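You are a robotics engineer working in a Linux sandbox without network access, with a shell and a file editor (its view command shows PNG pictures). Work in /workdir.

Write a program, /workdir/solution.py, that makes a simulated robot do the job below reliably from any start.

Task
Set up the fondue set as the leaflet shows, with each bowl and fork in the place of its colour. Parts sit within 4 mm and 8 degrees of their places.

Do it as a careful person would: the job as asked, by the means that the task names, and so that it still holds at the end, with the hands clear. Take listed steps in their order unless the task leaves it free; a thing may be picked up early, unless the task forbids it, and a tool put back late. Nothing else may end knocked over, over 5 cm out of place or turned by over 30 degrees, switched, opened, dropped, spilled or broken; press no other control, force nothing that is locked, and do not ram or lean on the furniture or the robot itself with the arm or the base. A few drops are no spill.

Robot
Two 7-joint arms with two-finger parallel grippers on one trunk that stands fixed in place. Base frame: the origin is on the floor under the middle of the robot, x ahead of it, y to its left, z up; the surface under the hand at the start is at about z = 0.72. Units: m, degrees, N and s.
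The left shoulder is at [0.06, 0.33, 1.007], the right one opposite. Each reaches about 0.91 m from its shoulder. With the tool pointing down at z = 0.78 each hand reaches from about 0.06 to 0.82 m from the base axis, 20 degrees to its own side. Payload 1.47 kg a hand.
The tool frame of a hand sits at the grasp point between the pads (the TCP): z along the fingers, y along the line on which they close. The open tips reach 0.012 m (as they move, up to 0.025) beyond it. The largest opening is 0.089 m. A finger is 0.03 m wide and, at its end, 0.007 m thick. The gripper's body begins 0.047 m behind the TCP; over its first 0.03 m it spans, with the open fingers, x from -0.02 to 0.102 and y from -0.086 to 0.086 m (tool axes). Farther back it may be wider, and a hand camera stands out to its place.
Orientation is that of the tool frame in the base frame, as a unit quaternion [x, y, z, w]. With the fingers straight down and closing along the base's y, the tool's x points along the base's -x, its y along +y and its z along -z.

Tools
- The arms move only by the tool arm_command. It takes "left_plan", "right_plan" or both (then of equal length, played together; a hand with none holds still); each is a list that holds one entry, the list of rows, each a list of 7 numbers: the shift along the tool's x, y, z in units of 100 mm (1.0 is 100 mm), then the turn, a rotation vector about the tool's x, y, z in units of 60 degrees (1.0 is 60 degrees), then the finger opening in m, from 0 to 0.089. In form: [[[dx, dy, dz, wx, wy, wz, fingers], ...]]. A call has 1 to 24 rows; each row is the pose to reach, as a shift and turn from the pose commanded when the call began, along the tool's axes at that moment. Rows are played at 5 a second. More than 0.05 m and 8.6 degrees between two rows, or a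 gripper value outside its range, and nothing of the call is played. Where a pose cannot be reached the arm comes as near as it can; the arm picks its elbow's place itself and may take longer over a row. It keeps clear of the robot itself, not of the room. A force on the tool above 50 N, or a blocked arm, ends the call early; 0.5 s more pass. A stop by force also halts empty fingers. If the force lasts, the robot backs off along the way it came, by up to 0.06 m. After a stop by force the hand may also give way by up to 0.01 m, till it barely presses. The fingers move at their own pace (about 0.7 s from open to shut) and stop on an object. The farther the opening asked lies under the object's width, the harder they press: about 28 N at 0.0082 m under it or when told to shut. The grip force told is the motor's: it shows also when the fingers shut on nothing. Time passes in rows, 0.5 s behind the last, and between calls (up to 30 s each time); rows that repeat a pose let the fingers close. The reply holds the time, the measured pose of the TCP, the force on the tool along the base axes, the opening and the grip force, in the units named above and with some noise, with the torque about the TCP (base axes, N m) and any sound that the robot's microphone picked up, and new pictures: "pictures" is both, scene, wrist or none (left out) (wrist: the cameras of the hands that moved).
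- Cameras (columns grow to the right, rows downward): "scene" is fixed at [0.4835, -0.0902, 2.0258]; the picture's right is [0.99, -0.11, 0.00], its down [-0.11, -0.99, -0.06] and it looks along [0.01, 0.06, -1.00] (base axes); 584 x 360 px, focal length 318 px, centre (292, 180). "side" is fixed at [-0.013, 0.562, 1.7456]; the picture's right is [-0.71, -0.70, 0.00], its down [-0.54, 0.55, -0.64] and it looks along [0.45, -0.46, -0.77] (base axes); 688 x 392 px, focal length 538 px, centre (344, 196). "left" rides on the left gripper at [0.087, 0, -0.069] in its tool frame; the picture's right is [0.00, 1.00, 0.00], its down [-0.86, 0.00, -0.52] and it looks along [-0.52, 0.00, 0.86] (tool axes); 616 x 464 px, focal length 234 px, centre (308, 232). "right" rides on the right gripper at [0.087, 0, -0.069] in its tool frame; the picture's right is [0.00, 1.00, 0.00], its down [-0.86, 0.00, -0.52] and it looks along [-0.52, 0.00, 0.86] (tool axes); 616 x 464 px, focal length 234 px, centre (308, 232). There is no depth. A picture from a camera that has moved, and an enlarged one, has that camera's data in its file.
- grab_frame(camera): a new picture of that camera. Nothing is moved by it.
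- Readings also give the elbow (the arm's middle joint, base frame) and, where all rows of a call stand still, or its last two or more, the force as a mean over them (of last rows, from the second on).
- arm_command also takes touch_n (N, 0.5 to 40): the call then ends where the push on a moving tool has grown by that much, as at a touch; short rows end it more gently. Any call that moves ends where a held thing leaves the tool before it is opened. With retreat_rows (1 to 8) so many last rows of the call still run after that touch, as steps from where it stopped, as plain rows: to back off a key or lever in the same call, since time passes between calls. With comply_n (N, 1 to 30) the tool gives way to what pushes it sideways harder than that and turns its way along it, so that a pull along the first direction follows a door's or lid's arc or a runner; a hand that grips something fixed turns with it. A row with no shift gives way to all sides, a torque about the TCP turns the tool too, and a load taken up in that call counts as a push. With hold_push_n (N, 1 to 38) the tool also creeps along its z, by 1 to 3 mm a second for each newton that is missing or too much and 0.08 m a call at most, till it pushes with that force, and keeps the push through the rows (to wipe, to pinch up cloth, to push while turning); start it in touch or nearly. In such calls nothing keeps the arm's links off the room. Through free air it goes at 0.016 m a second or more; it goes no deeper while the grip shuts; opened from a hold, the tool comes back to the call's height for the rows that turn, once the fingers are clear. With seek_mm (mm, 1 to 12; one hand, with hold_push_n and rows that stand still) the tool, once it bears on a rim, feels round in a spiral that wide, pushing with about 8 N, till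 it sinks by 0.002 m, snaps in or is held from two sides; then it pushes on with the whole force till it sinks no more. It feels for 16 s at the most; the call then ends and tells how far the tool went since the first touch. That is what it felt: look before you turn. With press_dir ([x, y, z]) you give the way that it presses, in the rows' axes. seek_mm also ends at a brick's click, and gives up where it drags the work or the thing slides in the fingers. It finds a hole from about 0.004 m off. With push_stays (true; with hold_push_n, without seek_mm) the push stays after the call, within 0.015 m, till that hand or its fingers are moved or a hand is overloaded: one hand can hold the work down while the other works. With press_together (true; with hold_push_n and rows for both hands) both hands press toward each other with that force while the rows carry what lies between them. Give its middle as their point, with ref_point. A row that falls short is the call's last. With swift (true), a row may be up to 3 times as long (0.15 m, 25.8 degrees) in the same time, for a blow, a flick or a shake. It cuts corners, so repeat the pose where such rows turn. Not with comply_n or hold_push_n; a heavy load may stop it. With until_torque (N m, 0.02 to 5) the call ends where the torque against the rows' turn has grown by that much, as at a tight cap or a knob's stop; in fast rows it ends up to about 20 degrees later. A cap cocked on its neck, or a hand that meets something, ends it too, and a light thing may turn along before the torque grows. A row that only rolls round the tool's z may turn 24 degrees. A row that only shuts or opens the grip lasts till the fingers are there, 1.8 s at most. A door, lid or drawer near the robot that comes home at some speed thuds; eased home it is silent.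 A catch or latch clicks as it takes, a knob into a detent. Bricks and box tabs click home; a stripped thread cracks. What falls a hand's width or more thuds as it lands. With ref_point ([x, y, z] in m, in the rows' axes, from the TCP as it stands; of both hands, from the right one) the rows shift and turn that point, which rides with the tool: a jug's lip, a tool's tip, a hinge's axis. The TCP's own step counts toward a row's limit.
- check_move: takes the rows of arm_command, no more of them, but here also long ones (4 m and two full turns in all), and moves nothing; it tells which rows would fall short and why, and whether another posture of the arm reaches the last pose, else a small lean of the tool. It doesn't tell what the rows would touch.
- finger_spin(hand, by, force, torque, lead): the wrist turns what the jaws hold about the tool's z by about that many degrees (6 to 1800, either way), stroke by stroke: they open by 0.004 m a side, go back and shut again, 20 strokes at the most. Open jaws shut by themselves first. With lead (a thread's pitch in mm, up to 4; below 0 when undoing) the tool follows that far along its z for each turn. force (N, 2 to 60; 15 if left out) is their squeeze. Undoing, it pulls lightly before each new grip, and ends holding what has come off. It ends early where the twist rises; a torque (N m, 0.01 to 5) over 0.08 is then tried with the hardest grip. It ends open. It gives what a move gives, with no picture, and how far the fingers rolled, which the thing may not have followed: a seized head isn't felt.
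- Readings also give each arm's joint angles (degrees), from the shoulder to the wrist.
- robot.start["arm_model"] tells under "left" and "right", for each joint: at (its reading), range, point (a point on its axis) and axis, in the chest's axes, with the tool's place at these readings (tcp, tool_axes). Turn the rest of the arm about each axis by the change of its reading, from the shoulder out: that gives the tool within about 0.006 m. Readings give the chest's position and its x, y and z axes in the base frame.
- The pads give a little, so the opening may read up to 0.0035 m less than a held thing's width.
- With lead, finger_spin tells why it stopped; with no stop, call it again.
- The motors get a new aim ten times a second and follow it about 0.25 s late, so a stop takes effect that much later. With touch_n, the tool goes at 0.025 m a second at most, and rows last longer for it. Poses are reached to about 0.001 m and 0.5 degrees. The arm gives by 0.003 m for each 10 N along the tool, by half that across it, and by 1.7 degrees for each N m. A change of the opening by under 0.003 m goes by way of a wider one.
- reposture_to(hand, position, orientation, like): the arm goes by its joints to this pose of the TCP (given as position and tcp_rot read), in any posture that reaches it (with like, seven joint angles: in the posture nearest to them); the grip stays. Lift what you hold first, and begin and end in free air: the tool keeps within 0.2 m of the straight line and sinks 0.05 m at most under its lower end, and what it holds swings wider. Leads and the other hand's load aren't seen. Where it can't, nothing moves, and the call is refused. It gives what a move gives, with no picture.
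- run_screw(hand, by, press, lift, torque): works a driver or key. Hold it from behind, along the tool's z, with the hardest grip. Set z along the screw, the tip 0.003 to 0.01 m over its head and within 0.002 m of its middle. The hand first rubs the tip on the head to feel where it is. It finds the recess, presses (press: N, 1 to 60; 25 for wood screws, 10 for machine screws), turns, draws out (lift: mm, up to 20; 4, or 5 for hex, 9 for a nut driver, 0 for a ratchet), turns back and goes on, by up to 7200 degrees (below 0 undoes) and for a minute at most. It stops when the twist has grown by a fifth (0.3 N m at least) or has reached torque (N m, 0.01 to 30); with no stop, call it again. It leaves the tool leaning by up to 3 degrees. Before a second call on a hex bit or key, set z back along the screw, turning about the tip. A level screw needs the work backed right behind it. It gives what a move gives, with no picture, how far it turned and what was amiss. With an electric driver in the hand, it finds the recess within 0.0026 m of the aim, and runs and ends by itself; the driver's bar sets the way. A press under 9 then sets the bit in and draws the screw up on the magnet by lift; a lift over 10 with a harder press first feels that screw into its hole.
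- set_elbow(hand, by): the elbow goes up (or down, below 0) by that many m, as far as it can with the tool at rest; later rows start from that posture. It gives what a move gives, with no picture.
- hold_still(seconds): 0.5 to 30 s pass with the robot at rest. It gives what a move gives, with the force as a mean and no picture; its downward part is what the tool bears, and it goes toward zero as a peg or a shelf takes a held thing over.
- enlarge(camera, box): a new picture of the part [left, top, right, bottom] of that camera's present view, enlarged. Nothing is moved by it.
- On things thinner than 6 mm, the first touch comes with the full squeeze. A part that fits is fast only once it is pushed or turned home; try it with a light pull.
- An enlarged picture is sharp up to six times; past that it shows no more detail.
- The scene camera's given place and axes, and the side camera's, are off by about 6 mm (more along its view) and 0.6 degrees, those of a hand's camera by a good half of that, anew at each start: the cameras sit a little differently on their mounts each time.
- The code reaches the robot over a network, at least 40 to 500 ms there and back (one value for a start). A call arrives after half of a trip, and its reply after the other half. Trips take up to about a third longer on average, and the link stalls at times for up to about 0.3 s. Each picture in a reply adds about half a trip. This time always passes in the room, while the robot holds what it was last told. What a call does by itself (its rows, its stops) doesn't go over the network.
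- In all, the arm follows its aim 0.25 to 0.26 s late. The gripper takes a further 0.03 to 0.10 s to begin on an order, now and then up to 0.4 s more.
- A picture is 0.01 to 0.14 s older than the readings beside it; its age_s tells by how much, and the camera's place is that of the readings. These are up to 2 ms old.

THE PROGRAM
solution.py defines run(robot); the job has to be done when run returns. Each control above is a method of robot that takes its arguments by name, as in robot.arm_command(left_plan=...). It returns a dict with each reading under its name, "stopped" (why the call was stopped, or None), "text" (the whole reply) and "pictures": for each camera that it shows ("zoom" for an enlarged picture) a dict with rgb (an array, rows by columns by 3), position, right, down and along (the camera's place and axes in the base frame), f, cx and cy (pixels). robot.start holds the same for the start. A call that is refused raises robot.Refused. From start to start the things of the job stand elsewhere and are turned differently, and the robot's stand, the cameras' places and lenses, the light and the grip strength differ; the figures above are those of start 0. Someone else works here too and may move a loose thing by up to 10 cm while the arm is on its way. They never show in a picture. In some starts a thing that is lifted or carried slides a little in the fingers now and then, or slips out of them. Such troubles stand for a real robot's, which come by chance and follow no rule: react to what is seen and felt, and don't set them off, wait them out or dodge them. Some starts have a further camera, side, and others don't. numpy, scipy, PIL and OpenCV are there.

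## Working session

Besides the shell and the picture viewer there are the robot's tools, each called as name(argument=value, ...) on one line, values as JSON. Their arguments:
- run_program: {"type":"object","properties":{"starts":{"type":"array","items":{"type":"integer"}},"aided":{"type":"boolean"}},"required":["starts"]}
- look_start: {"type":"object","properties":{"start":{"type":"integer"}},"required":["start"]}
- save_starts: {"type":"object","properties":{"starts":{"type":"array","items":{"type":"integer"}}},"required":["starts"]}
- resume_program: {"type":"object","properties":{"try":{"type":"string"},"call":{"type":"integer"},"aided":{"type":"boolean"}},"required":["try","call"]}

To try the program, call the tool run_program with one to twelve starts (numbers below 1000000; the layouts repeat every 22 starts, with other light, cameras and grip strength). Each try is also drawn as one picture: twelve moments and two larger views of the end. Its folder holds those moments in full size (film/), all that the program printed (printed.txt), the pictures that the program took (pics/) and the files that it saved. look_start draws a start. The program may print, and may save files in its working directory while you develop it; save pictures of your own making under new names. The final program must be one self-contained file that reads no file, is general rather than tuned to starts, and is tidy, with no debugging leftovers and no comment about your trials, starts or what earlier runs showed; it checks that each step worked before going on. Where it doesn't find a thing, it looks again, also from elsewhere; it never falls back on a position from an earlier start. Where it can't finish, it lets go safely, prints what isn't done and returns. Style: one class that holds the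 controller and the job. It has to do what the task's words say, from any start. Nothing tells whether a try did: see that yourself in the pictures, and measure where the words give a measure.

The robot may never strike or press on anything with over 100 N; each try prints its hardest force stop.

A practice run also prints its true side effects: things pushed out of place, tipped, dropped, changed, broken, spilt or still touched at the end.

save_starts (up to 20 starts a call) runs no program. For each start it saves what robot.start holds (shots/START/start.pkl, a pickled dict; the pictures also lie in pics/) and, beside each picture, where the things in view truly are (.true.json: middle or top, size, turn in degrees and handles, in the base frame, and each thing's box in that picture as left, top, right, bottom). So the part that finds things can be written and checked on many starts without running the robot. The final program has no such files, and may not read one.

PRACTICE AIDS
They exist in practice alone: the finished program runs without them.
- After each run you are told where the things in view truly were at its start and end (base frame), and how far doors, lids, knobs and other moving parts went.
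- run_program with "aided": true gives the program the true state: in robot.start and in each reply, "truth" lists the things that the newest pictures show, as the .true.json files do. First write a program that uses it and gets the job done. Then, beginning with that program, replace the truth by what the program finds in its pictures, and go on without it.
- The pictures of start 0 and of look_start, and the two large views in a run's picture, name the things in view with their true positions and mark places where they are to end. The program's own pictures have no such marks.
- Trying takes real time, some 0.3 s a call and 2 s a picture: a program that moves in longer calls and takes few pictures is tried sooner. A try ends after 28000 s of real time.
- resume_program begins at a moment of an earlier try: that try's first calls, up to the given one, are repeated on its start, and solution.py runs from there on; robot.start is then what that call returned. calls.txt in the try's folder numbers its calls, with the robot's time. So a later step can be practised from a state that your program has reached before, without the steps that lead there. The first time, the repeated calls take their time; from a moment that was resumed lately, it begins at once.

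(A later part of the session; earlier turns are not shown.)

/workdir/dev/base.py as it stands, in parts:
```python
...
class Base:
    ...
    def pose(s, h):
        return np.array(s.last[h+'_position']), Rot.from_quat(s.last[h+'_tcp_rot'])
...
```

View /workdir/pics/mont1.png

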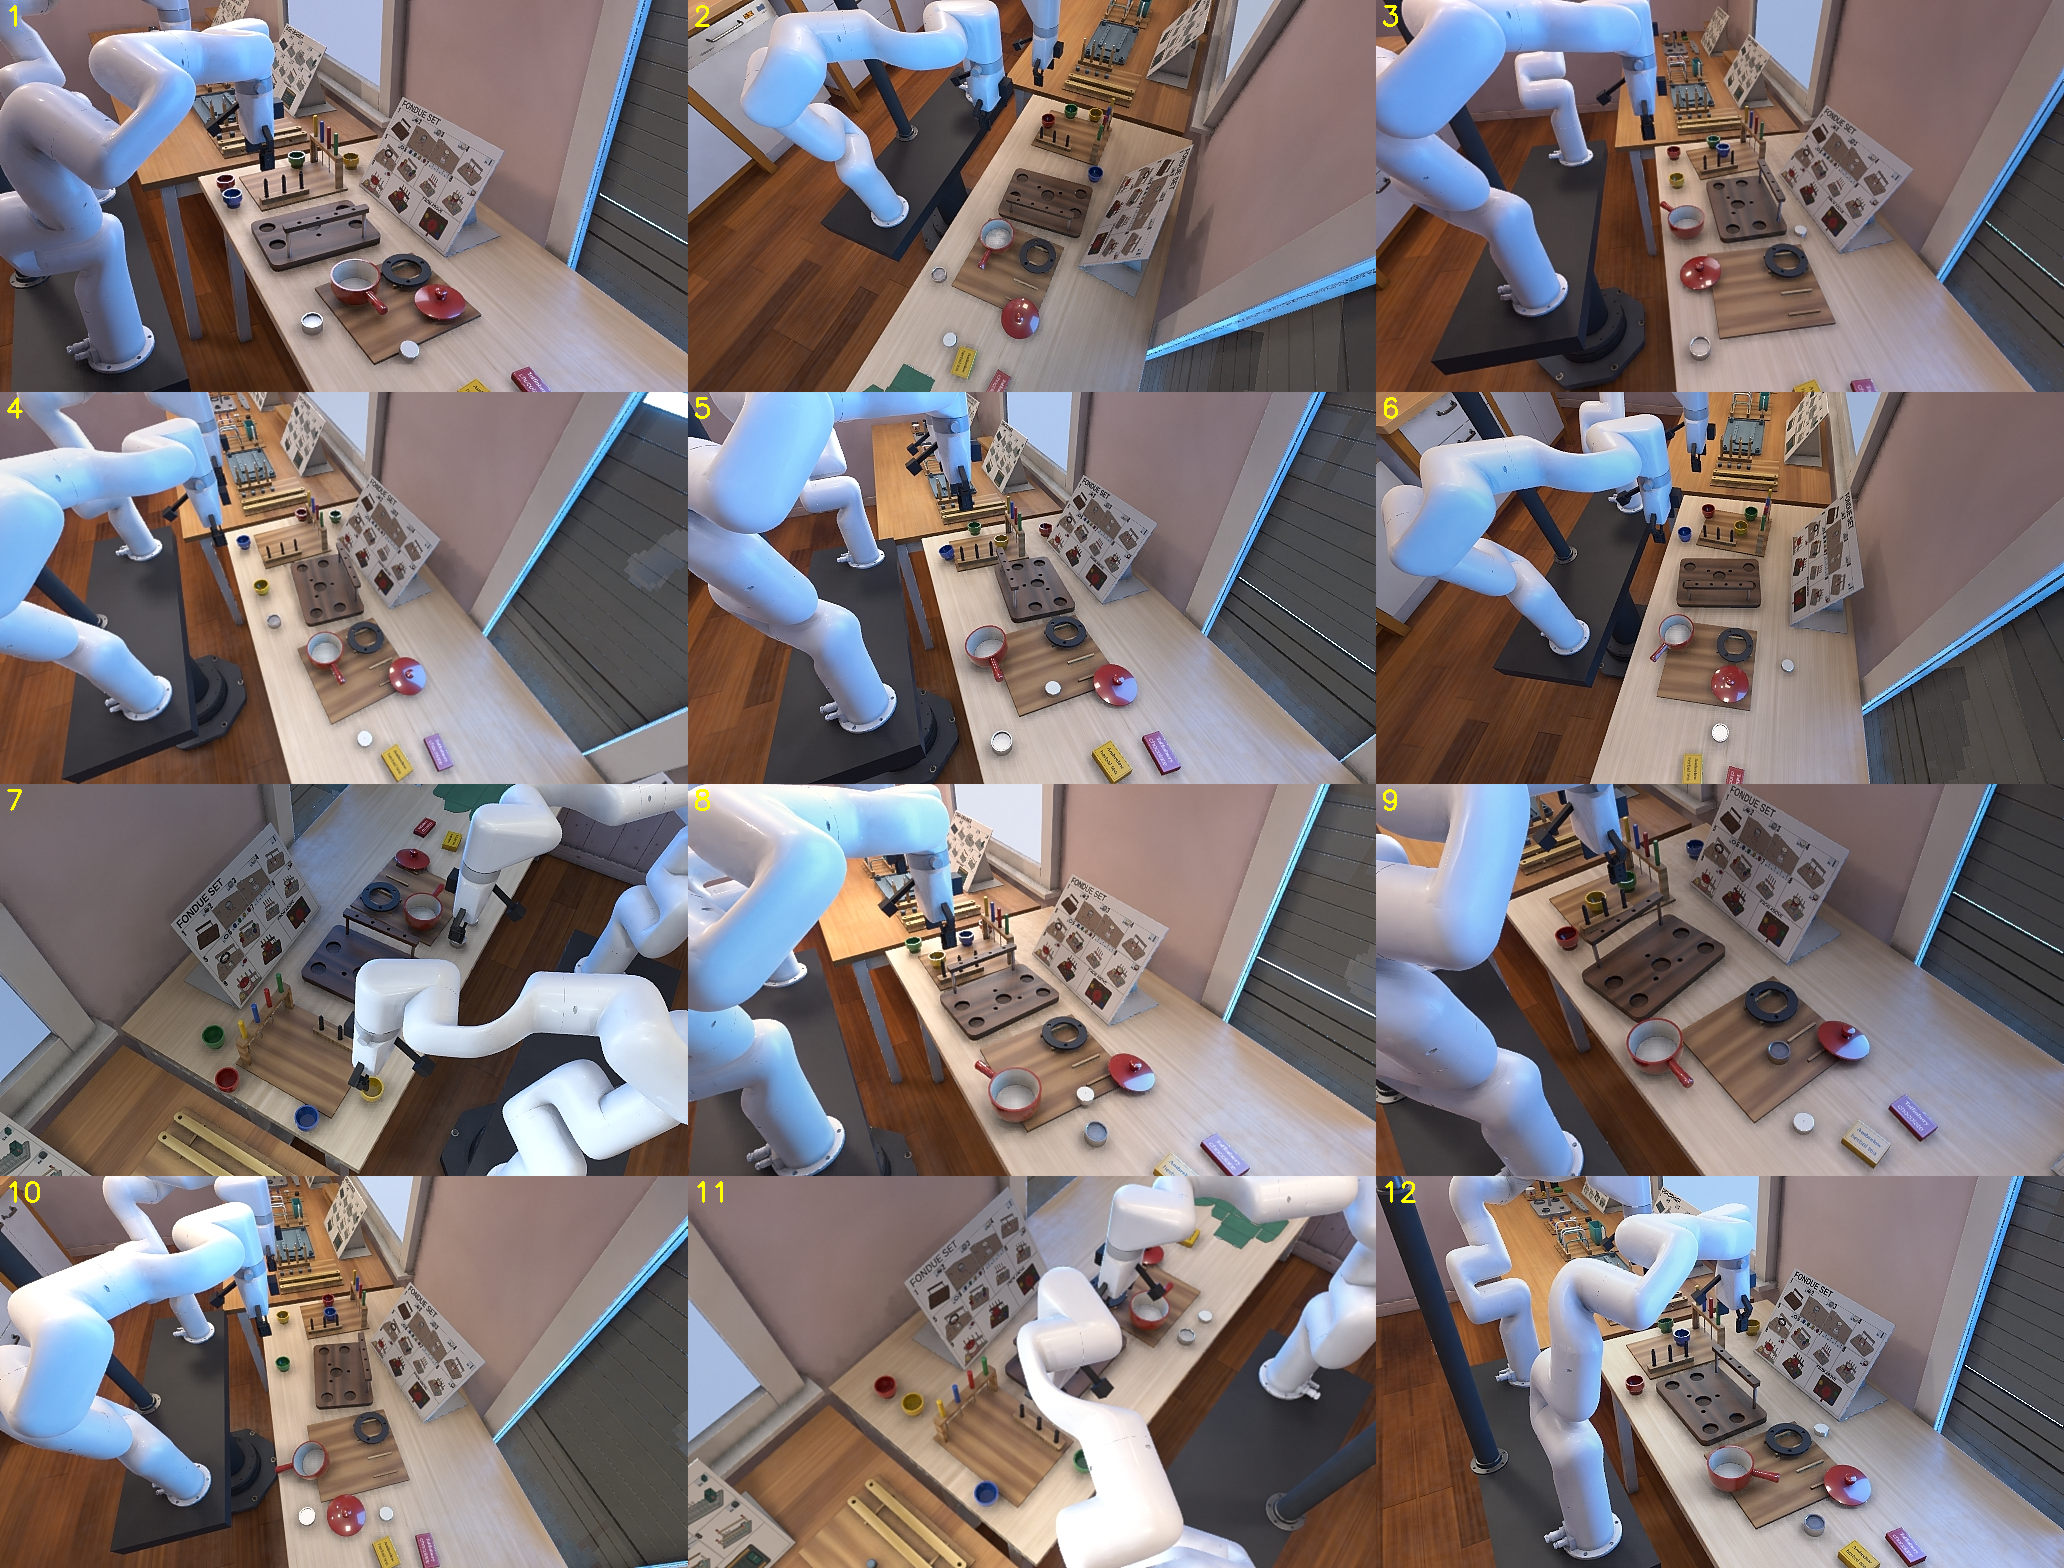

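View /workdir/pics/mont.png

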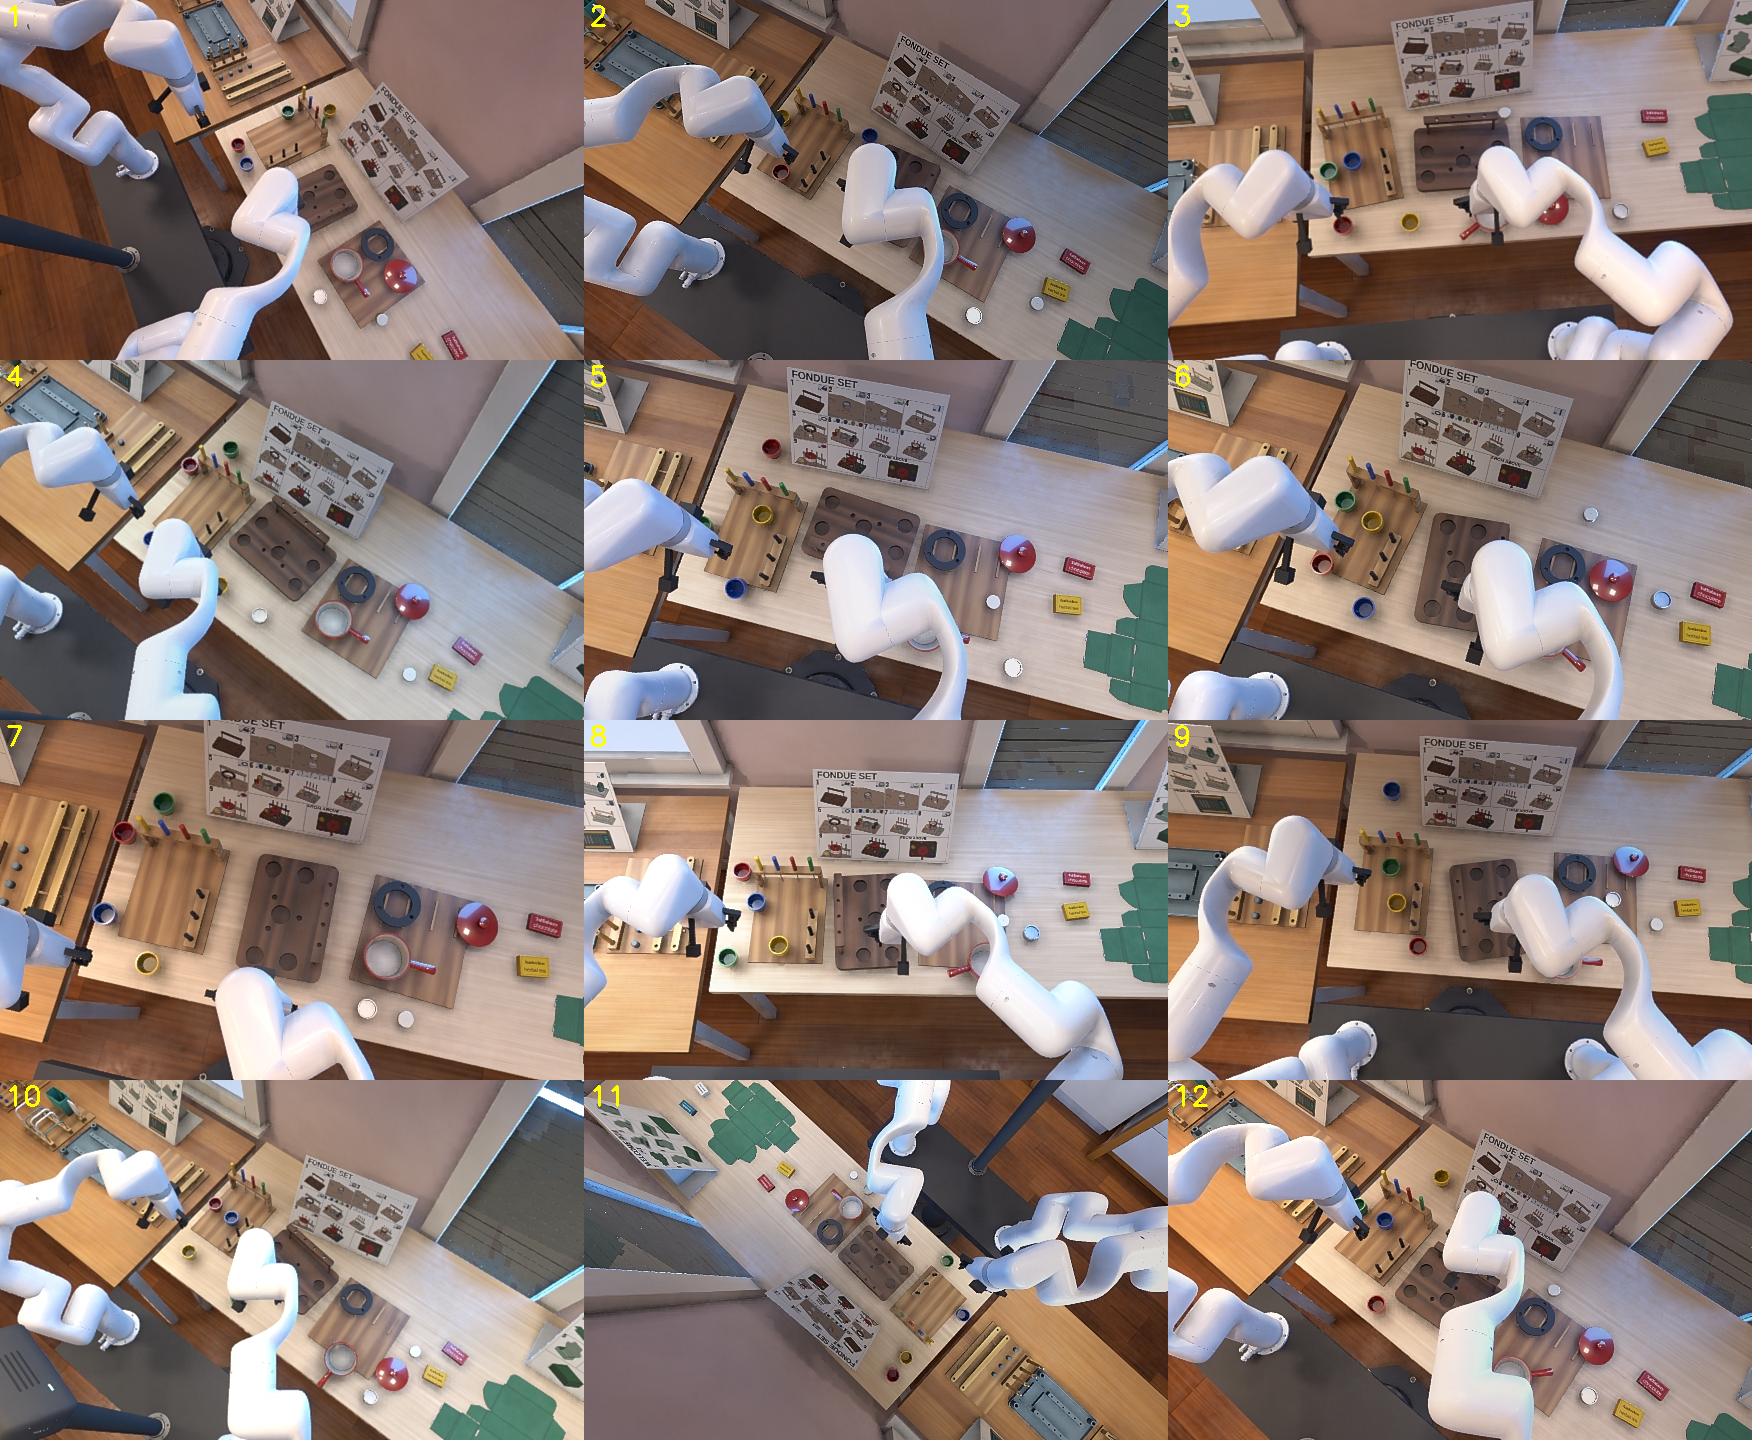

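```bash
cd /workdir
cat > dev/kin0.py <<'E'
import pickle,numpy as np
from scipy.spatial.transform import Rotation as Rot
np.set_printoptions(precision=4,suppress=True,linewidth=150)
def zero_model(m):
    at=np.radians(m['at']); P=np.array(m['point']); A=np.array(m['axis']); tcp=np.array(m['tcp']); T=np.array(m['tool_axes']).T
    for i in range(7):
        R=Rot.from_rotvec(-at[i]*A[i]/np.linalg.norm(A[i])).as_matrix()
        P[i+1:]=(P[i+1:]-P[i])@R.T+P[i]; A[i+1:]=A[i+1:]@R.T; tcp=R@(tcp-P[i])+P[i]; T=R@T
    return P,A,tcp,T
for s in (0,1,5):
    d=pickle.load(open(f'shots/{s}/start.pkl','rb'))
    for h in ('left','right'):
        P,A,t,T=zero_model(d['arm_model'][h]); 
        if s==0: print(h); print(np.c_[P,A]); print(t); print(T)
        else: print(t)
print([ (s,list(pickle.load(open(f'shots/{s}/start.pkl','rb'))['pictures'])) for s in range(40) if 'side' not in pickle.load(open(f'shots/{s}/start.pkl','rb'))['pictures']])
for s in range(0,40,3):
    d=pickle.load(open(f'shots/{s}/start.pkl','rb')); print(s,d['chest position'],d['pictures']['scene']['position'],d['pictures']['left']['f'],d['pictures']['right']['f'],d['left_tcp_rot'],d['right_tcp_rot'],d['left_joint angles'],d['right_joint angles'])
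E
python3 dev/kin0.py
```

```text
left
[[ 0.06    0.33    0.      0.      0.     -1.    ]
 [ 0.06    0.33    0.     -0.      1.      0.    ]
 [ 0.06    0.33    0.293   0.      0.     -1.    ]
 [ 0.1125  0.33    0.2931  0.0001  1.      0.    ]
 [ 0.035   0.3299  0.6356  0.0001  0.0001 -1.    ]
 [ 0.035   0.3299  0.6356 -0.      1.      0.    ]
 [-0.041   0.3299  0.7327  0.      0.     -1.    ]]
[-0.041   0.3299  0.8825]
[[-1.      0.0001 -0.    ]
 [-0.0001 -1.     -0.    ]
 [-0.     -0.      1.    ]]
right
[[ 0.06   -0.33    0.      0.      0.      1.    ]
 [ 0.06   -0.33    0.     -0.0001  1.      0.    ]
 [ 0.06   -0.33    0.293  -0.      0.      1.    ]
 [ 0.1125 -0.33    0.293   0.0001  1.     -0.    ]
 [ 0.035  -0.33    0.6355  0.      0.      1.    ]
 [ 0.035  -0.33    0.6355  0.0002  1.     -0.    ]
 [-0.0409 -0.33    0.7325  0.0001  0.0001  1.    ]]
[-0.0409 -0.33    0.8823]
[[-1.     -0.0001  0.0001]
 [ 0.0001 -1.      0.0001]
 [ 0.0001  0.0001  1.    ]]
[-0.041   0.3301  0.8823]
[-0.0411 -0.3302  0.8822]
[-0.0407  0.3299  0.8824]
[-0.041  -0.33    0.8822]
[]
0 [0.0001, 0.0002, 1.0069] [ 0.4835 -0.0902  2.0258] 233.5 233.5 [0.0, 1.0, 0.0, 0.0] [0.0, 1.0, 0.0, 0.0] [-31.1, -15.1, -15.6, 108.3, -4.0, 86.3, 134.1] [59.6, -11.4, -30.1, 117.8, -6.0, 72.2, -148.2]
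3 [0.0001, 0.0001, 1.0071] [ 0.0494 -0.022   2.1659] 233.5 233.5 [-0.001, 1.0, 0.0, 0.001] [0.0, 1.0, 0.0, 0.0] [83.6, -49.0, -42.0, 117.5, -31.1, 101.2, -133.6] [57.6, -21.6, -19.5, 119.8, -7.2, 80.7, -139.5]
6 [-0.0003, -0.0001, 1.0069] [ 0.2279 -0.111   1.8757] 233.5 233.5 [-0.001, 1.0, 0.0, 0.001] [0.0, 1.0, 0.0, 0.0] [82.5, -41.0, -47.3, 123.7, -28.9, 87.1, -135.2] [54.5, -20.4, -16.8, 117.9, -5.8, 81.8, -140.4]
9 [0.0001, 0.0, 1.007] [0.2574 0.0428 1.9164] 233.5 233.5 [-0.001, 1.0, 0.0, 0.0] [0.0, 1.0, 0.0, 0.0] [66.6, -27.0, -56.5, 118.9, -22.8, 77.8, -161.6] [35.2, -10.4, 4.1, 110.5, 0.7, 79.8, -140.9]
12 [-0.0002, -0.0, 1.0073] [ 0.2471 -0.2714  1.9055] 233.5 233.5 [0.0, 1.0, 0.0, 0.0] [0.0, 1.0, 0.0, 0.0] [78.6, -32.9, -44.9, 119.3, -22.6, 85.6, -139.5] [5.7, 12.2, 24.5, 94.2, -5.2, 74.7, -148.9]
15 [-0.0001, 0.0001, 1.007] [ 0.1416 -0.3929  2.1553] 233.5 233.5 [0.0, 1.0, 0.0, 0.0] [0.0, 1.0, 0.0, 0.0] [56.1, -45.0, -31.0, 125.7, -21.5, 94.6, -148.7] [39.7, -12.1, -1.2, 107.3, -0.2, 84.8, -141.4]
18 [-0.0002, -0.0, 1.007] [ 0.2104 -0.2694  1.8772] 233.5 233.5 [0.0, 1.0, 0.0, 0.0] [0.0, 1.0, 0.0, 0.0] [52.4, -41.8, -28.4, 121.9, -18.6, 96.0, -151.5] [38.8, -6.9, 3.0, 108.5, 0.4, 78.4, -138.3]
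21 [-0.0002, -0.0, 1.0071] [0.5474 0.3686 2.236 ] 233.5 233.5 [0.0, 1.0, 0.0, 0.0] [0.0, 1.0, 0.0, 0.0] [54.0, -36.8, -28.8, 118.4, -16.8, 94.6, -151.1] [29.4, 8.2, 10.8, 92.4, -1.5, 79.6, -139.7]
24 [0.0, -0.0001, 1.0069] [ 0.1872 -0.1962  1.9012] 233.5 233.5 [0.0, 1.0, 0.0, 0.0] [0.0, 1.0, 0.0, 0.0] [77.0, -39.7, -42.1, 119.2, -25.4, 92.2, -138.9] [58.1, -10.3, -28.5, 117.2, -5.1, 71.9, -148.4]
27 [0.0001, 0.0002, 1.007] [ 0.0896 -0.084   2.2203] 233.5 233.5 [-0.001, 1.0, 0.0, 0.0] [0.0, 1.0, 0.0, 0.0] [77.2, -39.3, -42.1, 118.6, -25.2, 92.4, -138.9] [53.1, -16.9, -14.4, 113.3, -4.2, 83.1, -140.2]
30 [0.0001, 0.0001, 1.007] [ 0.1982 -0.2874  2.1912] 233.5 233.5 [0.0, 1.0, 0.0, 0.001] [0.0, 1.0, 0.0, 0.0] [83.8, -41.4, -45.7, 118.4, -28.3, 92.8, -135.2] [45.7, -8.7, -16.5, 113.8, -2.5, 74.5, -149.9]
33 [0.0001, 0.0001, 1.0071] [ 0.2696 -0.3166  1.8524] 233.5 233.5 [0.0, 1.0, 0.0, 0.0] [0.0, 1.0, 0.0, 0.0] [-92.2, -17.8, 72.2, 109.5, 17.5, 76.7, 155.0] [29.1, -0.9, 4.0, 106.6, 0.1, 74.3, -147.0]
36 [-0.0001, -0.0001, 1.0071] [ 0.6802 -0.0182  1.8817] 233.5 233.5 [0.0, 1.0, 0.0, 0.0] [0.0, 1.0, 0.0, 0.0] [67.9, -37.2, -27.0, 118.4, -16.0, 95.4, -135.7] [45.2, -14.6, -7.1, 108.7, -1.8, 85.8, -141.6]
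39 [0.0002, -0.0001, 1.0071] [0.4853 0.0549 1.9188] 233.5 233.5 [0.0, 1.0, 0.0, 0.0] [0.0, 1.0, 0.0, 0.0] [74.2, -52.5, -48.7, 126.0, -36.6, 93.7, -143.3] [44.3, -13.7, -6.1, 106.3, -1.5, 87.3, -141.5]
```

```bash
cd /workdir; cat > dev/base.py <<'E'
import numpy as np, cv2, pickle, time
from scipy.spatial.transform import Rotation as Rot
np.set_printoptions(precision=4, suppress=True, linewidth=160)
SH = {'left': np.array([0.06, 0.33, 1.007]), 'right': np.array([0.06, -0.33, 1.007])}
def unit(v): return v/np.linalg.norm(v, axis=-1, keepdims=True)
def tool(az, tilt=0.0, roll=0.0):
    """fingers lean toward azimuth az by tilt; camera on the side of az turned by roll"""
    return Rot.from_euler('ZYZ', [az, -tilt, roll], degrees=True) * Rot.from_quat([1, 0, 0, 0])
def ik(h, p, R):
    R = R.as_matrix(); z = R[:, 2]; S = SH[h]
    f = unit((p-S)*[1, 1, 0])
    for _ in range(12):
        a6 = unit(np.cross(f, z)); u = np.cross(a6, z)
        d = p-0.247*z+0.076*u-S; L = np.linalg.norm(d); l1 = np.hypot(.0525, .293); l2 = np.hypot(.0775, .3425)
        bend = np.arccos(np.clip((L*L-l1*l1-l2*l2)/(2*l1*l2), -1, 1))
        q1 = np.arctan2(d[1], d[0]); a1 = np.arctan2(.0525, .293); a2 = np.arctan2(.0775, .3425)
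        q2 = np.arctan2(np.hypot(d[0], d[1]), d[2])-np.arctan2(l2*np.sin(bend), l1+l2*np.cos(bend))-a1
        q4 = bend+a1+a2
        R4 = Rot.from_euler('ZY', [q1, q2+q4]); f = R4.apply([0, 0, 1])
    q5, q6, q7 = (R4.inv()*Rot.from_matrix(R@np.diag([-1, -1, 1]))).as_euler('ZYZ')
    q = np.degrees([q1, q2, 0, q4, q5, q6, q7])
    if h == 'left': q[::2] *= -1
    return q, L
CAM_P = np.array([0.087, 0, -0.069])
def campose(target, dist, az, off=0.0, roll=0.0):
    """tool pose whose camera looks at target from dist; off: lean of the view from vertical toward az"""
    Rc = Rot.from_euler('ZYZ', [az, -off, roll], degrees=True)
    R = Rc*Rot.from_euler('Y', -31.15, degrees=True)*Rot.from_quat([1, 0, 0, 0])
    c = np.array(target)+Rc.apply([0, 0, dist])
    return c-R.apply(CAM_P), R

class Base:
    def __init__(s, robot):
        s.r = robot; s.last = robot.start
        s.w = {h: 0.089 for h in ('left','right')}
    def pose(s, h):
        return np.array(s.last[h+'_position']), Rot.from_quat(s.last[h+'_tcp_rot'])
    def report(s, h, p, R, tag=''):
        e = s.pose(h)[0]-p
        print(tag, h, np.round(p,3), 'err', np.round(e*1000,1), 'rot', round(np.degrees((s.pose(h)[1].inv()*R).magnitude()),2), 't', s.last['time_s'], s.last[h+'_joint angles'], np.round(ik(h,p,R)[0]))
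    def repo(s, h, p, R):
        p = np.array(p, float)
        q, L = ik(h, p, R)
        s.last = s.r.reposture_to(hand=h, position=[float(v) for v in p], orientation=[float(v) for v in R.as_quat()], like=[float(v) for v in q])
        s.report(h, p, R, 'repo')
    def move(s, h, p, R=None, w=None, step=0.04, rest=2, **kw):
        p0, R0 = s.pose(h)
        p = np.array(p, float); R = R0 if R is None else R
        if w is not None: s.w[h] = w
        rv = (R0.inv()*R).as_rotvec()
        n = int(max(1, np.ceil(np.linalg.norm(p-p0)/step), np.ceil(np.degrees(np.linalg.norm(rv))/8)))
        ps = [(p0+(p-p0)*k/n, R0*Rot.from_rotvec(rv*k/n)) for k in list(range(1, n+1))+[n]*rest]
        while ps:
            ch, ps = ps[:24], ps[24:]
            rows = [list(R0.inv().apply(q-p0)*10)+list(np.degrees((R0.inv()*Q).as_rotvec())/60)+[s.w[h]] for q, Q in ch]
            s.last = s.r.arm_command(**{h+'_plan': [[[float(v) for v in r] for r in rows]]}, **kw)
            p0, R0 = ch[-1]
            if s.last['stopped']:
                print('STOP', s.last['stopped']); break
        s.report(h, p, R, 'move')
        return s.last
    def save(s, name, pic, h=None):
        pic = dict(pic)
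        if h in SH: pic['tcp'] = (s.last[h+'_position'], s.last[h+'_tcp_rot']); pic['width'] = s.last[h+'_width']; pic['hand'] = h
        pic['other'] = {k: v for k, v in s.last.items() if k not in ('pictures', 'arm_model')}
        pickle.dump(pic, open(f'{name}.pkl', 'wb'))
    def zoom(s, name, cam, box):
        r = s.r.enlarge(camera=cam, box=[int(v) for v in box])
        s.save(name, r['pictures']['zoom'], cam); return r
    def grab(s, name, cam):
        r = s.r.grab_frame(camera=cam)
        s.save(name, r['pictures'][cam], cam); return r
E
cat dev/base.py > solution.py; cat >> solution.py <<'E'

def run(robot):
    b = Base(robot)
    def view(name, h, t, d, az, off, roll, zoom=2.0):
        p, R = campose(t, d, az, off, roll)
        print(name, 'L', ik(h, p, R)[1])
        b.move(h, p, R)
        b.last = robot.hold_still(seconds=0.5); b.report(h, p, R, 'still')
        r = b.grab(name, h)
        if zoom: b.zoom(name+'z', h, [308-308/zoom, 232-232/zoom, 308+308/zoom, 232+232/zoom])
        return r
    p, R = campose([0.54,-0.08,0.74], 0.36, 27, 0, 0)
    b.repo('right', p, R); print(b.last['text'])
    r = view('b0', 'right', [0.54,-0.08,0.74], 0.36, 27, 0, 0); print(r['text'], list(r))
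    view('b1', 'right', [0.54,-0.08,0.74], 0.36, 27, -30, 0)
    view('b2', 'right', [0.54,-0.08,0.74], 0.36, 27, 15, -70)
    view('b3', 'right', [0.54,-0.08,0.74], 0.36, 90, 40, -140)
    view('b4', 'right', [0.54,-0.08,0.74], 0.36, 27, 0, -20)
    view('b5', 'right', [0.54,-0.08,0.74], 0.36, 27, 15, 70)
    view('b6', 'right', [0.54,-0.08,0.74], 0.36, 27, 30, 120)
    view('b7', 'right', [0.54,-0.08,0.74], 0.36, 27, 20, 20)
    view('p0', 'right', [0.53,-0.36,0.74], 0.33, 0, 0, 0, 1.6)
    view('p1', 'right', [0.53,-0.36,0.74], 0.36, 0, -40, 0, 1.8)
    view('p2', 'right', [0.53,-0.36,0.74], 0.36, 70, 30, -70, 1.8)
    view('c0', 'right', [0.345,-0.48,0.73], 0.28, -20, -10, 0, 3)
    view('c1', 'right', [0.345,-0.48,0.73], 0.28, -20, -45, 0, 3)
    b.move('right', [0.42,-0.2,1.1], tool(0))
    p, R = campose([0.52,0.25,0.74], 0.36, -10, 0, 0)
    b.repo('left', p, R)
    view('l0', 'left', [0.52,0.25,0.74], 0.36, -10, 0, 0, 1.8)
    view('l1', 'left', [0.52,0.25,0.74], 0.36, -10, -30, 0, 1.8)
    view('l2', 'left', [0.52,0.25,0.74], 0.36, -70, 35, 70, 1.8)
    view('l3', 'left', [0.60,0.27,0.80], 0.30, -10, 35, 0, 2)
    view('l4', 'left', [0.47,0.195,0.77], 0.30, -70, 45, 70, 3)
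E
```

```text
(no output)
```

run_program(starts=[0])

```text
start 0: the program ran to its end; ended at 73 s after 75 calls; force stops 0; side effects: none; picture: runs/006_start0/film.png
truly, at the start (base frame, m): fondue board middle [0.543, -0.08, 0.779], turned -1.0 degrees; stand leg middle [0.415, 0.195, 0.768], turned -90.0 degrees; stand leg middle [0.47, 0.195, 0.768], turned -90.0 degrees; stand leg middle [0.525, 0.195, 0.768], turned -90.0 degrees; candle cup middle [0.378, -0.539, 0.732], turned 54.0 degrees; tea light middle [0.311, -0.427, 0.728], turned -75.0 degrees; pot ring middle [0.597, -0.278, 0.744], turned -90.0 degrees; fondue pot middle [0.455, -0.31, 0.758], turned 0.0 degrees; fondue lid middle [0.537, -0.471, 0.75], turned -90.0 degrees; red dip bowl middle [0.499, 0.082, 0.741], turned -45.0 degrees; red fondue fork middle [0.64, 0.245, 0.824], turned -90.0 degrees; yellow dip bowl middle [0.647, 0.408, 0.741], turned -33.0 degrees; yellow fondue fork middle [0.64, 0.345, 0.824], turned -90.0 degrees; green dip bowl middle [0.36, 0.1, 0.741], turned -15.0 degrees; green fondue fork middle [0.64, 0.195, 0.824], turned -90.0 degrees; blue dip bowl middle [0.521, 0.252, 0.749], turned -32.0 degrees
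truly, at the end (base frame, m): fondue board middle [0.543, -0.08, 0.779], turned -1.0 degrees; stand leg middle [0.415, 0.195, 0.768], turned -90.0 degrees; stand leg middle [0.47, 0.195, 0.768], turned -90.0 degrees; stand leg middle [0.525, 0.195, 0.768], turned -90.0 degrees; candle cup middle [0.378, -0.539, 0.732], turned 54.0 degrees; tea light middle [0.311, -0.427, 0.728], turned -75.0 degrees; pot ring middle [0.597, -0.278, 0.744], turned -90.0 degrees; fondue pot middle [0.455, -0.31, 0.758], turned 0.0 degrees; fondue lid middle [0.537, -0.471, 0.75], turned -90.0 degrees; red dip bowl middle [0.499, 0.082, 0.741], turned -45.0 degrees; red fondue fork middle [0.64, 0.245, 0.824], turned -90.0 degrees; yellow dip bowl middle [0.647, 0.408, 0.741], turned -33.0 degrees; yellow fondue fork middle [0.64, 0.345, 0.824], turned -90.0 degrees; green dip bowl middle [0.36, 0.1, 0.741], turned -15.0 degrees; green fondue fork middle [0.64, 0.195, 0.824], turned -90.0 degrees; blue dip bowl middle [0.521, 0.252, 0.749], turned -32.0 degrees
0.51 t 46.3 [-30.9, -43.5, 2.4, 169.9, 8.3, 33.1, -14.6] [-29. -44.   0. 170.   6.  33. -14.]
still right [ 0.338 -0.477  0.91 ] err [2.  0.3 0.3] rot 0.51 t 47.5 [-30.8, -43.5, 2.3, 169.9, 8.3, 33.1, -14.6] [-29. -44.   0. 170.   6.  33. -14.]
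c1 L 0.42471576278968165
move right [ 0.436 -0.513  0.882] err [-1.3  0.6  0.9] rot 0.34 t 49.6 [-33.3, 6.3, 8.2, 122.2, -2.3, 65.1, -3.9] [-25.   7.   0. 122.  -1.  65.  -5.]
still right [ 0.436 -0.513  0.882] err [-1.3  0.7  1. ] rot 0.34 t 50.6 [-33.3, 6.3, 8.2, 122.2, -2.3, 65.1, -3.9] [-25.   7.   0. 122.  -1.  65.  -5.]
move right [ 0.42 -0.2   1.1 ] err [-1.  -0.3  1.4] rot 0.16 t 53.8 [-15.7, -21.3, 28.3, 113.1, 10.0, 86.0, 10.3] [ 20. -18.   0. 114.   0.  85.  20.]
repo left [0.482 0.257 0.996] err [-0.2  0.2  0.2] rot 0.14 t 57.2 [10.2, -28.6, -0.4, 151.5, -0.3, 26.0, -0.1] [ 10. -29.  -0. 152.   0.  26.  -0.]
l0 L 0.28514568926873163
move left [0.482 0.257 0.996] err [-0.1  0.1  0.3] rot 0.14 t 58.3 [10.2, -28.6, -0.4, 151.5, -0.2, 26.0, 0.0] [ 10. -29.  -0. 152.   0.  26.  -0.]
still left [0.482 0.257 0.996] err [-0.1  0.1  0.3] rot 0.14 t 59.4 [10.2, -28.6, -0.4, 151.5, -0.2, 26.0, 0.0] [ 10. -29.  -0. 152.   0.  26.  -0.]
l1 L 0.5281230343140673
move left [0.613 0.234 0.981] err [ 0.6 -0.2  0.8] rot 0.24 t 61.3 [10.1, 16.3, -0.3, 94.1, 0.3, 68.4, -0.3] [10. 16. -0. 94.  0. 68. -0.]
still left [0.613 0.234 0.981] err [ 0.4 -0.1  0.9] rot 0.27 t 62.3 [10.1, 16.2, -0.3, 94.2, 0.3, 68.3, -0.3] [10. 16. -0. 94.  0. 68. -0.]
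l2 L 0.2346159041564521
move left [0.432 0.386 0.942] err [ 0.4  0.4 -0.3] rot 0.27 t 64.8 [9.3, -36.2, -32.7, 163.7, 59.9, 27.1, -64.1] [-27. -30.  -0. 162.  76.  45. -73.]
still left [0.432 0.386 0.942] err [ 0.6  0.3 -0.1] rot 0.45 t 65.9 [9.3, -36.2, -32.7, 163.6, 59.8, 27.1, -64.0] [-27. -30.  -0. 162.  76.  45. -73.]
l3 L 0.22635289375959344
move left [0.458 0.295 0.938] err [-0.9 -0.5 -0.1] rot 0.46 t 68.1 [-4.2, -29.9, 10.6, 163.8, 161.3, 21.8, -159.4] [   4.  -29.   -0.  163.  165.   21. -168.]
still left [0.458 0.295 0.938] err [-0.9 -0.5  0. ] rot 0.46 t 69.2 [-4.1, -29.9, 10.5, 163.8, 161.3, 21.8, -159.3] [   4.  -29.   -0.  163.  165.   21. -168.]
l4 L 0.1602671637214383
move left [0.385 0.322 0.899] err [ 0.5 -0.  -0.4] rot 0.24 t 71.8 [51.5, -77.9, -67.0, 166.0, 109.4, -22.3, -124.4] [-24. -36.  -0. 176.  92.  50. -83.]
still left [0.385 0.322 0.899] err [ 0.5  0.3 -0.3] rot 0.29 t 72.9 [51.5, -77.9, -66.9, 166.0, 109.5, -22.3, -124.5] [-24. -36.  -0. 176.  92.  50. -83.]
```

```bash
cd /workdir; head -c 5200 runs/006_start0/printed.txt | cut -c1-220; cat > dev/show.py <<'E'
import sys,pickle,numpy as np,cv2
d=sys.argv[1]; names=sys.argv[2].split(','); cols=int(sys.argv[3]); sc=float(sys.argv[4]) if len(sys.argv)>4 else 1
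ims=[]
for n in names:
    im=pickle.load(open(f'{d}/{n}.pkl','rb'))['rgb'][...,::-1].copy(); im=cv2.resize(im,(int(616*sc),int(464*sc)),interpolation=cv2.INTER_AREA if sc<1 else cv2.INTER_CUBIC); cv2.putText(im,n,(5,20),0,0.7,(0,255,255),2); ims.append(im)
while len(ims)%cols: ims.append(ims[0]*0)
cv2.imwrite('pics/mont.png',np.vstack([np.hstack(ims[i:i+cols]) for i in range(0,len(ims),cols)]))
E
python3 dev/show.py runs/006_start0 b0z,b1z,b3z,p0z,p1z,c1z,l1z,l3z,l4z 3
```

```text
repo right [ 0.505 -0.098  0.996] err [-0.4 -0.6  0.6] rot 0.28 t 3.7 [30.2, -13.0, -2.6, 138.6, -2.4, 23.2, 2.3] [ 28. -13.   0. 138.  -1.  23.   1.]
time_s: 3.7
left_position: [0.3198, 0.635, 1.1108]
left_tcp_rot: [0.0, 1.0, 0.0, 0.0]
left_ft_force: [-0.2, 0.1, -0.4]
left_moment: [0.02, 0.03, -0.04]
left_width: 0.0888
left_gripper_force: 0.1
left_joint angles: [-31.1, -15.1, -15.6, 108.3, -4.0, 86.3, 134.1]
left_elbow: [0.0308, 0.3264, 1.3053]
right_position: [0.5051, -0.0982, 0.9965]
right_tcp_rot: [0.936, 0.226, 0.263, -0.062]
right_ft_force: [0.4, 0.4, -0.2]
right_moment: [0.0, 0.02, 0.0]
right_width: 0.089
right_gripper_force: 0.1
right_joint angles: [30.2, -13.0, -2.6, 138.6, -2.4, 23.2, 2.3]
right_elbow: [0.0494, -0.3413, 1.3037]
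chest position: [0.0001, 0.0002, 1.0069]
chest axes: [[1.0, 0.0, 0.0], [0.0, 1.0, 0.0], [0.0, 0.0, 1.0]]
b0 L 0.3490068419736031
move right [ 0.505 -0.098  0.996] err [-0.1  0.9  0.2] rot 0.38 t 4.8 [30.4, -12.7, -2.7, 138.0, -1.9, 23.8, 2.0] [ 28. -13.   0. 138.  -1.  23.   1.]
still right [ 0.505 -0.098  0.996] err [-0.1  0.9  0.3] rot 0.38 t 5.9 [30.4, -12.7, -2.7, 138.0, -1.9, 23.8, 2.0] [ 28. -13.   0. 138.  -1.  23.   1.]
taken ['stopped', 'text', 'taken', 'pictures']
b1 L 0.5964988725528837
move right [ 0.624 -0.037  0.981] err [-0.6 -1.5 -0.2] rot 0.3 t 7.8 [26.6, 32.6, 1.0, 70.1, -0.5, 76.2, 0.9] [27. 33.  0. 69. -0. 76.  0.]
still right [ 0.624 -0.037  0.981] err [-0.7 -1.5 -0.2] rot 0.3 t 8.9 [26.7, 32.6, 1.0, 70.2, -0.5, 76.1, 0.9] [27. 33.  0. 69. -0. 76.  0.]
b2 L 0.37434357829107145
move right [ 0.453 -0.083  0.984] err [1.  0.4 0.3] rot 0.33 t 12.2 [39.7, -10.1, 5.8, 133.1, -46.6, 51.8, 120.4] [ 46. -10.   0. 133. -47.  53. 121.]
still right [ 0.453 -0.083  0.984] err [1.2 0.3 0.1] rot 0.33 t 13.2 [39.6, -10.1, 5.8, 133.1, -46.6, 51.8, 120.4] [ 46. -10.   0. 133. -47.  53. 121.]
b3 L 0.3410281016054336
move right [ 0.515 -0.222  0.955] err [ 0.4 -0.7 -1.5] rot 0.19 t 15.4 [47.0, -15.3, -36.1, 140.8, 3.4, 29.6, 64.6] [ 11. -12.   0. 140.  20.  32.  52.]
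still right [ 0.515 -0.222  0.955] err [ 0.5 -0.6 -1.5] rot 0.19 t 16.4 [47.0, -15.3, -36.1, 140.8, 3.3, 29.6, 64.7] [ 11. -12.   0. 140.  20.  32.  52.]
b4 L 0.36692349126898327
move right [ 0.502 -0.085  0.996] err [1.  1.1 1.2] rot 0.17 t 19.4 [49.4, -11.1, -16.8, 133.8, -31.1, 31.7, 48.3] [ 32. -11.   0. 135. -26.  30.  44.]
still right [ 0.502 -0.085  0.996] err [0.8 1.1 1. ] rot 0.17 t 20.4 [49.4, -11.1, -16.8, 133.8, -31.1, 31.7, 48.3] [ 32. -11.   0. 135. -26.  30.  44.]
b5 L 0.37088297915997226
move right [ 0.486 -0.148  0.984] err [-1.4 -0.7 -0.7] rot 0.39 t 23.9 [92.3, -49.9, -73.5, 136.9, -22.7, 39.9, -69.2] [   9.  -11.    0.  134.   48.   52. -120.]
still right [ 0.486 -0.148  0.984] err [-1.4 -0.7 -0.8] rot 0.39 t 25.0 [92.2, -49.9, -73.5, 136.9, -22.7, 39.9, -69.1] [   9.  -11.    0.  134.   48.   52. -120.]
b6 L 0.38009681494752867
move right [ 0.456 -0.16   0.971] err [-0.5  0.5  0.6] rot 0.15 t 27.5 [98.6, -58.7, -72.9, 131.6, -34.0, 59.6, -109.4] [  10.  -10.    0.  132.   34.   60. -162.]
still right [ 0.456 -0.16   0.971] err [-0.5  0.5  0.5] rot 0.16 t 28.6 [98.6, -58.7, -72.9, 131.6, -34.0, 59.6, -109.4] [  10.  -10.    0.  132.   34.   60. -162.]
b7 L 0.2945063403333177
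move right [ 0.438 -0.147  0.968] err [0.8 0.5 0. ] rot 0.29 t 32.3 [54.5, -32.8, -40.3, 168.0, -17.5, -8.1, -20.5] [ 30. -25.   0. 150.  58.   9. -73.]
still right [ 0.438 -0.147  0.968] err [0.8 0.4 0.2] rot 0.29 t 33.4 [54.5, -32.8, -40.3, 168.0, -17.5, -8.0, -20.5] [ 30. -25.   0. 150.  58.   9. -73.]
p0 L 0.2736770162024492
move right [ 0.491 -0.36   0.966] err [-1.1 -2.  -0.1] rot 0.38 t 35.9 [12.8, -26.1, -19.3, 154.0, -14.8, 19.9, 5.5] [ -4. -25.   0. 154.   6.  20.  -9.]
still right [ 0.491 -0.36   0.966] err [-1.2 -1.7 -0.1] rot 0.48 t 37.0 [12.8, -26.1, -19.2, 154.1, -14.8, 19.9, 5.5] [ -4. -25.   0. 154.   6.  20.  -9.]
p1 L 0.6058814630183206
move right [ 0.665 -0.36   0.961] err [ 2.4 -0.1 -1.7] rot 0.48 t 39.3 [10.4, 39.2, -22.1, 63.7, 13.0, 88.4, -9.7] [-3. 37.  0. 65. -0. 87. -3.]
still right [ 0.665 -0.36   0.961] err [ 2.3 -0.2 -1.5] rot 0.48 t 40.3 [10.4, 39.2, -22.1, 63.8, 12.9, 88.3, -9.7] [-3. 37.  0. 65. -0. 87. -3.]
p2 L 0.3012799443701264
move right [ 0.448 -0.479  0.955] err [-3.   0.2  1.2] rot 0.17 t 43.0 [9.0, -27.9, -44.8, 151.2, 45.7, 35.7, -62.8] [-40. -18.   0. 148.  65.  51. -76.]
still right [ 0.448 -0.479  0.955] err [-2.9  0.2  1.2] rot 0.28 t 44.1 [9.0, -27.9, -44.8, 151.2, 45.7, 35.7, -62.8] [-40. -18.   0. 148.  65.  51. -76.]
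c0 L 0.18873473104833988
move right [ 0.338 -0.477  0.91 ] err [1.8 0.2 0.3] rot 0.51 t 46.3 [-30.9, -43.5, 2.4, 169.9, 8.3, 33.1, -14.6] [-29. -44.   0. 170.   6.  33. -14.]
still right [ 0.338 -0.477  0.91 ] err [2.  0.3 0.3] rot 0.51 t 47.5 [-30.8, -43.5, 2.3, 169.9, 8.3, 33.1, -14.6] [-29. -44.   0. 170.   6.  33. -14.]
c1 L 0.42471576278968165
move right [ 0.436 -0.513  0.882] err [-1.3  0.6  0.9] rot 0.34 t 49.6 [-33.3, 6.3, 8.2, 122.2, -2.3, 65.1, -3.9] [-25.   7.   0. 122.  -1.  65.  -5.]
still right [ 0.436 -0.513  0.882] err [-1.3  0.7  1. ] rot 0.34 t 50.6 [-33.3, 6.3, 8.2, 122.2, -2.3, 65.1, -3.9] [-25.   7.   0. 122.  -1.  65.  -5.]
move ri
```

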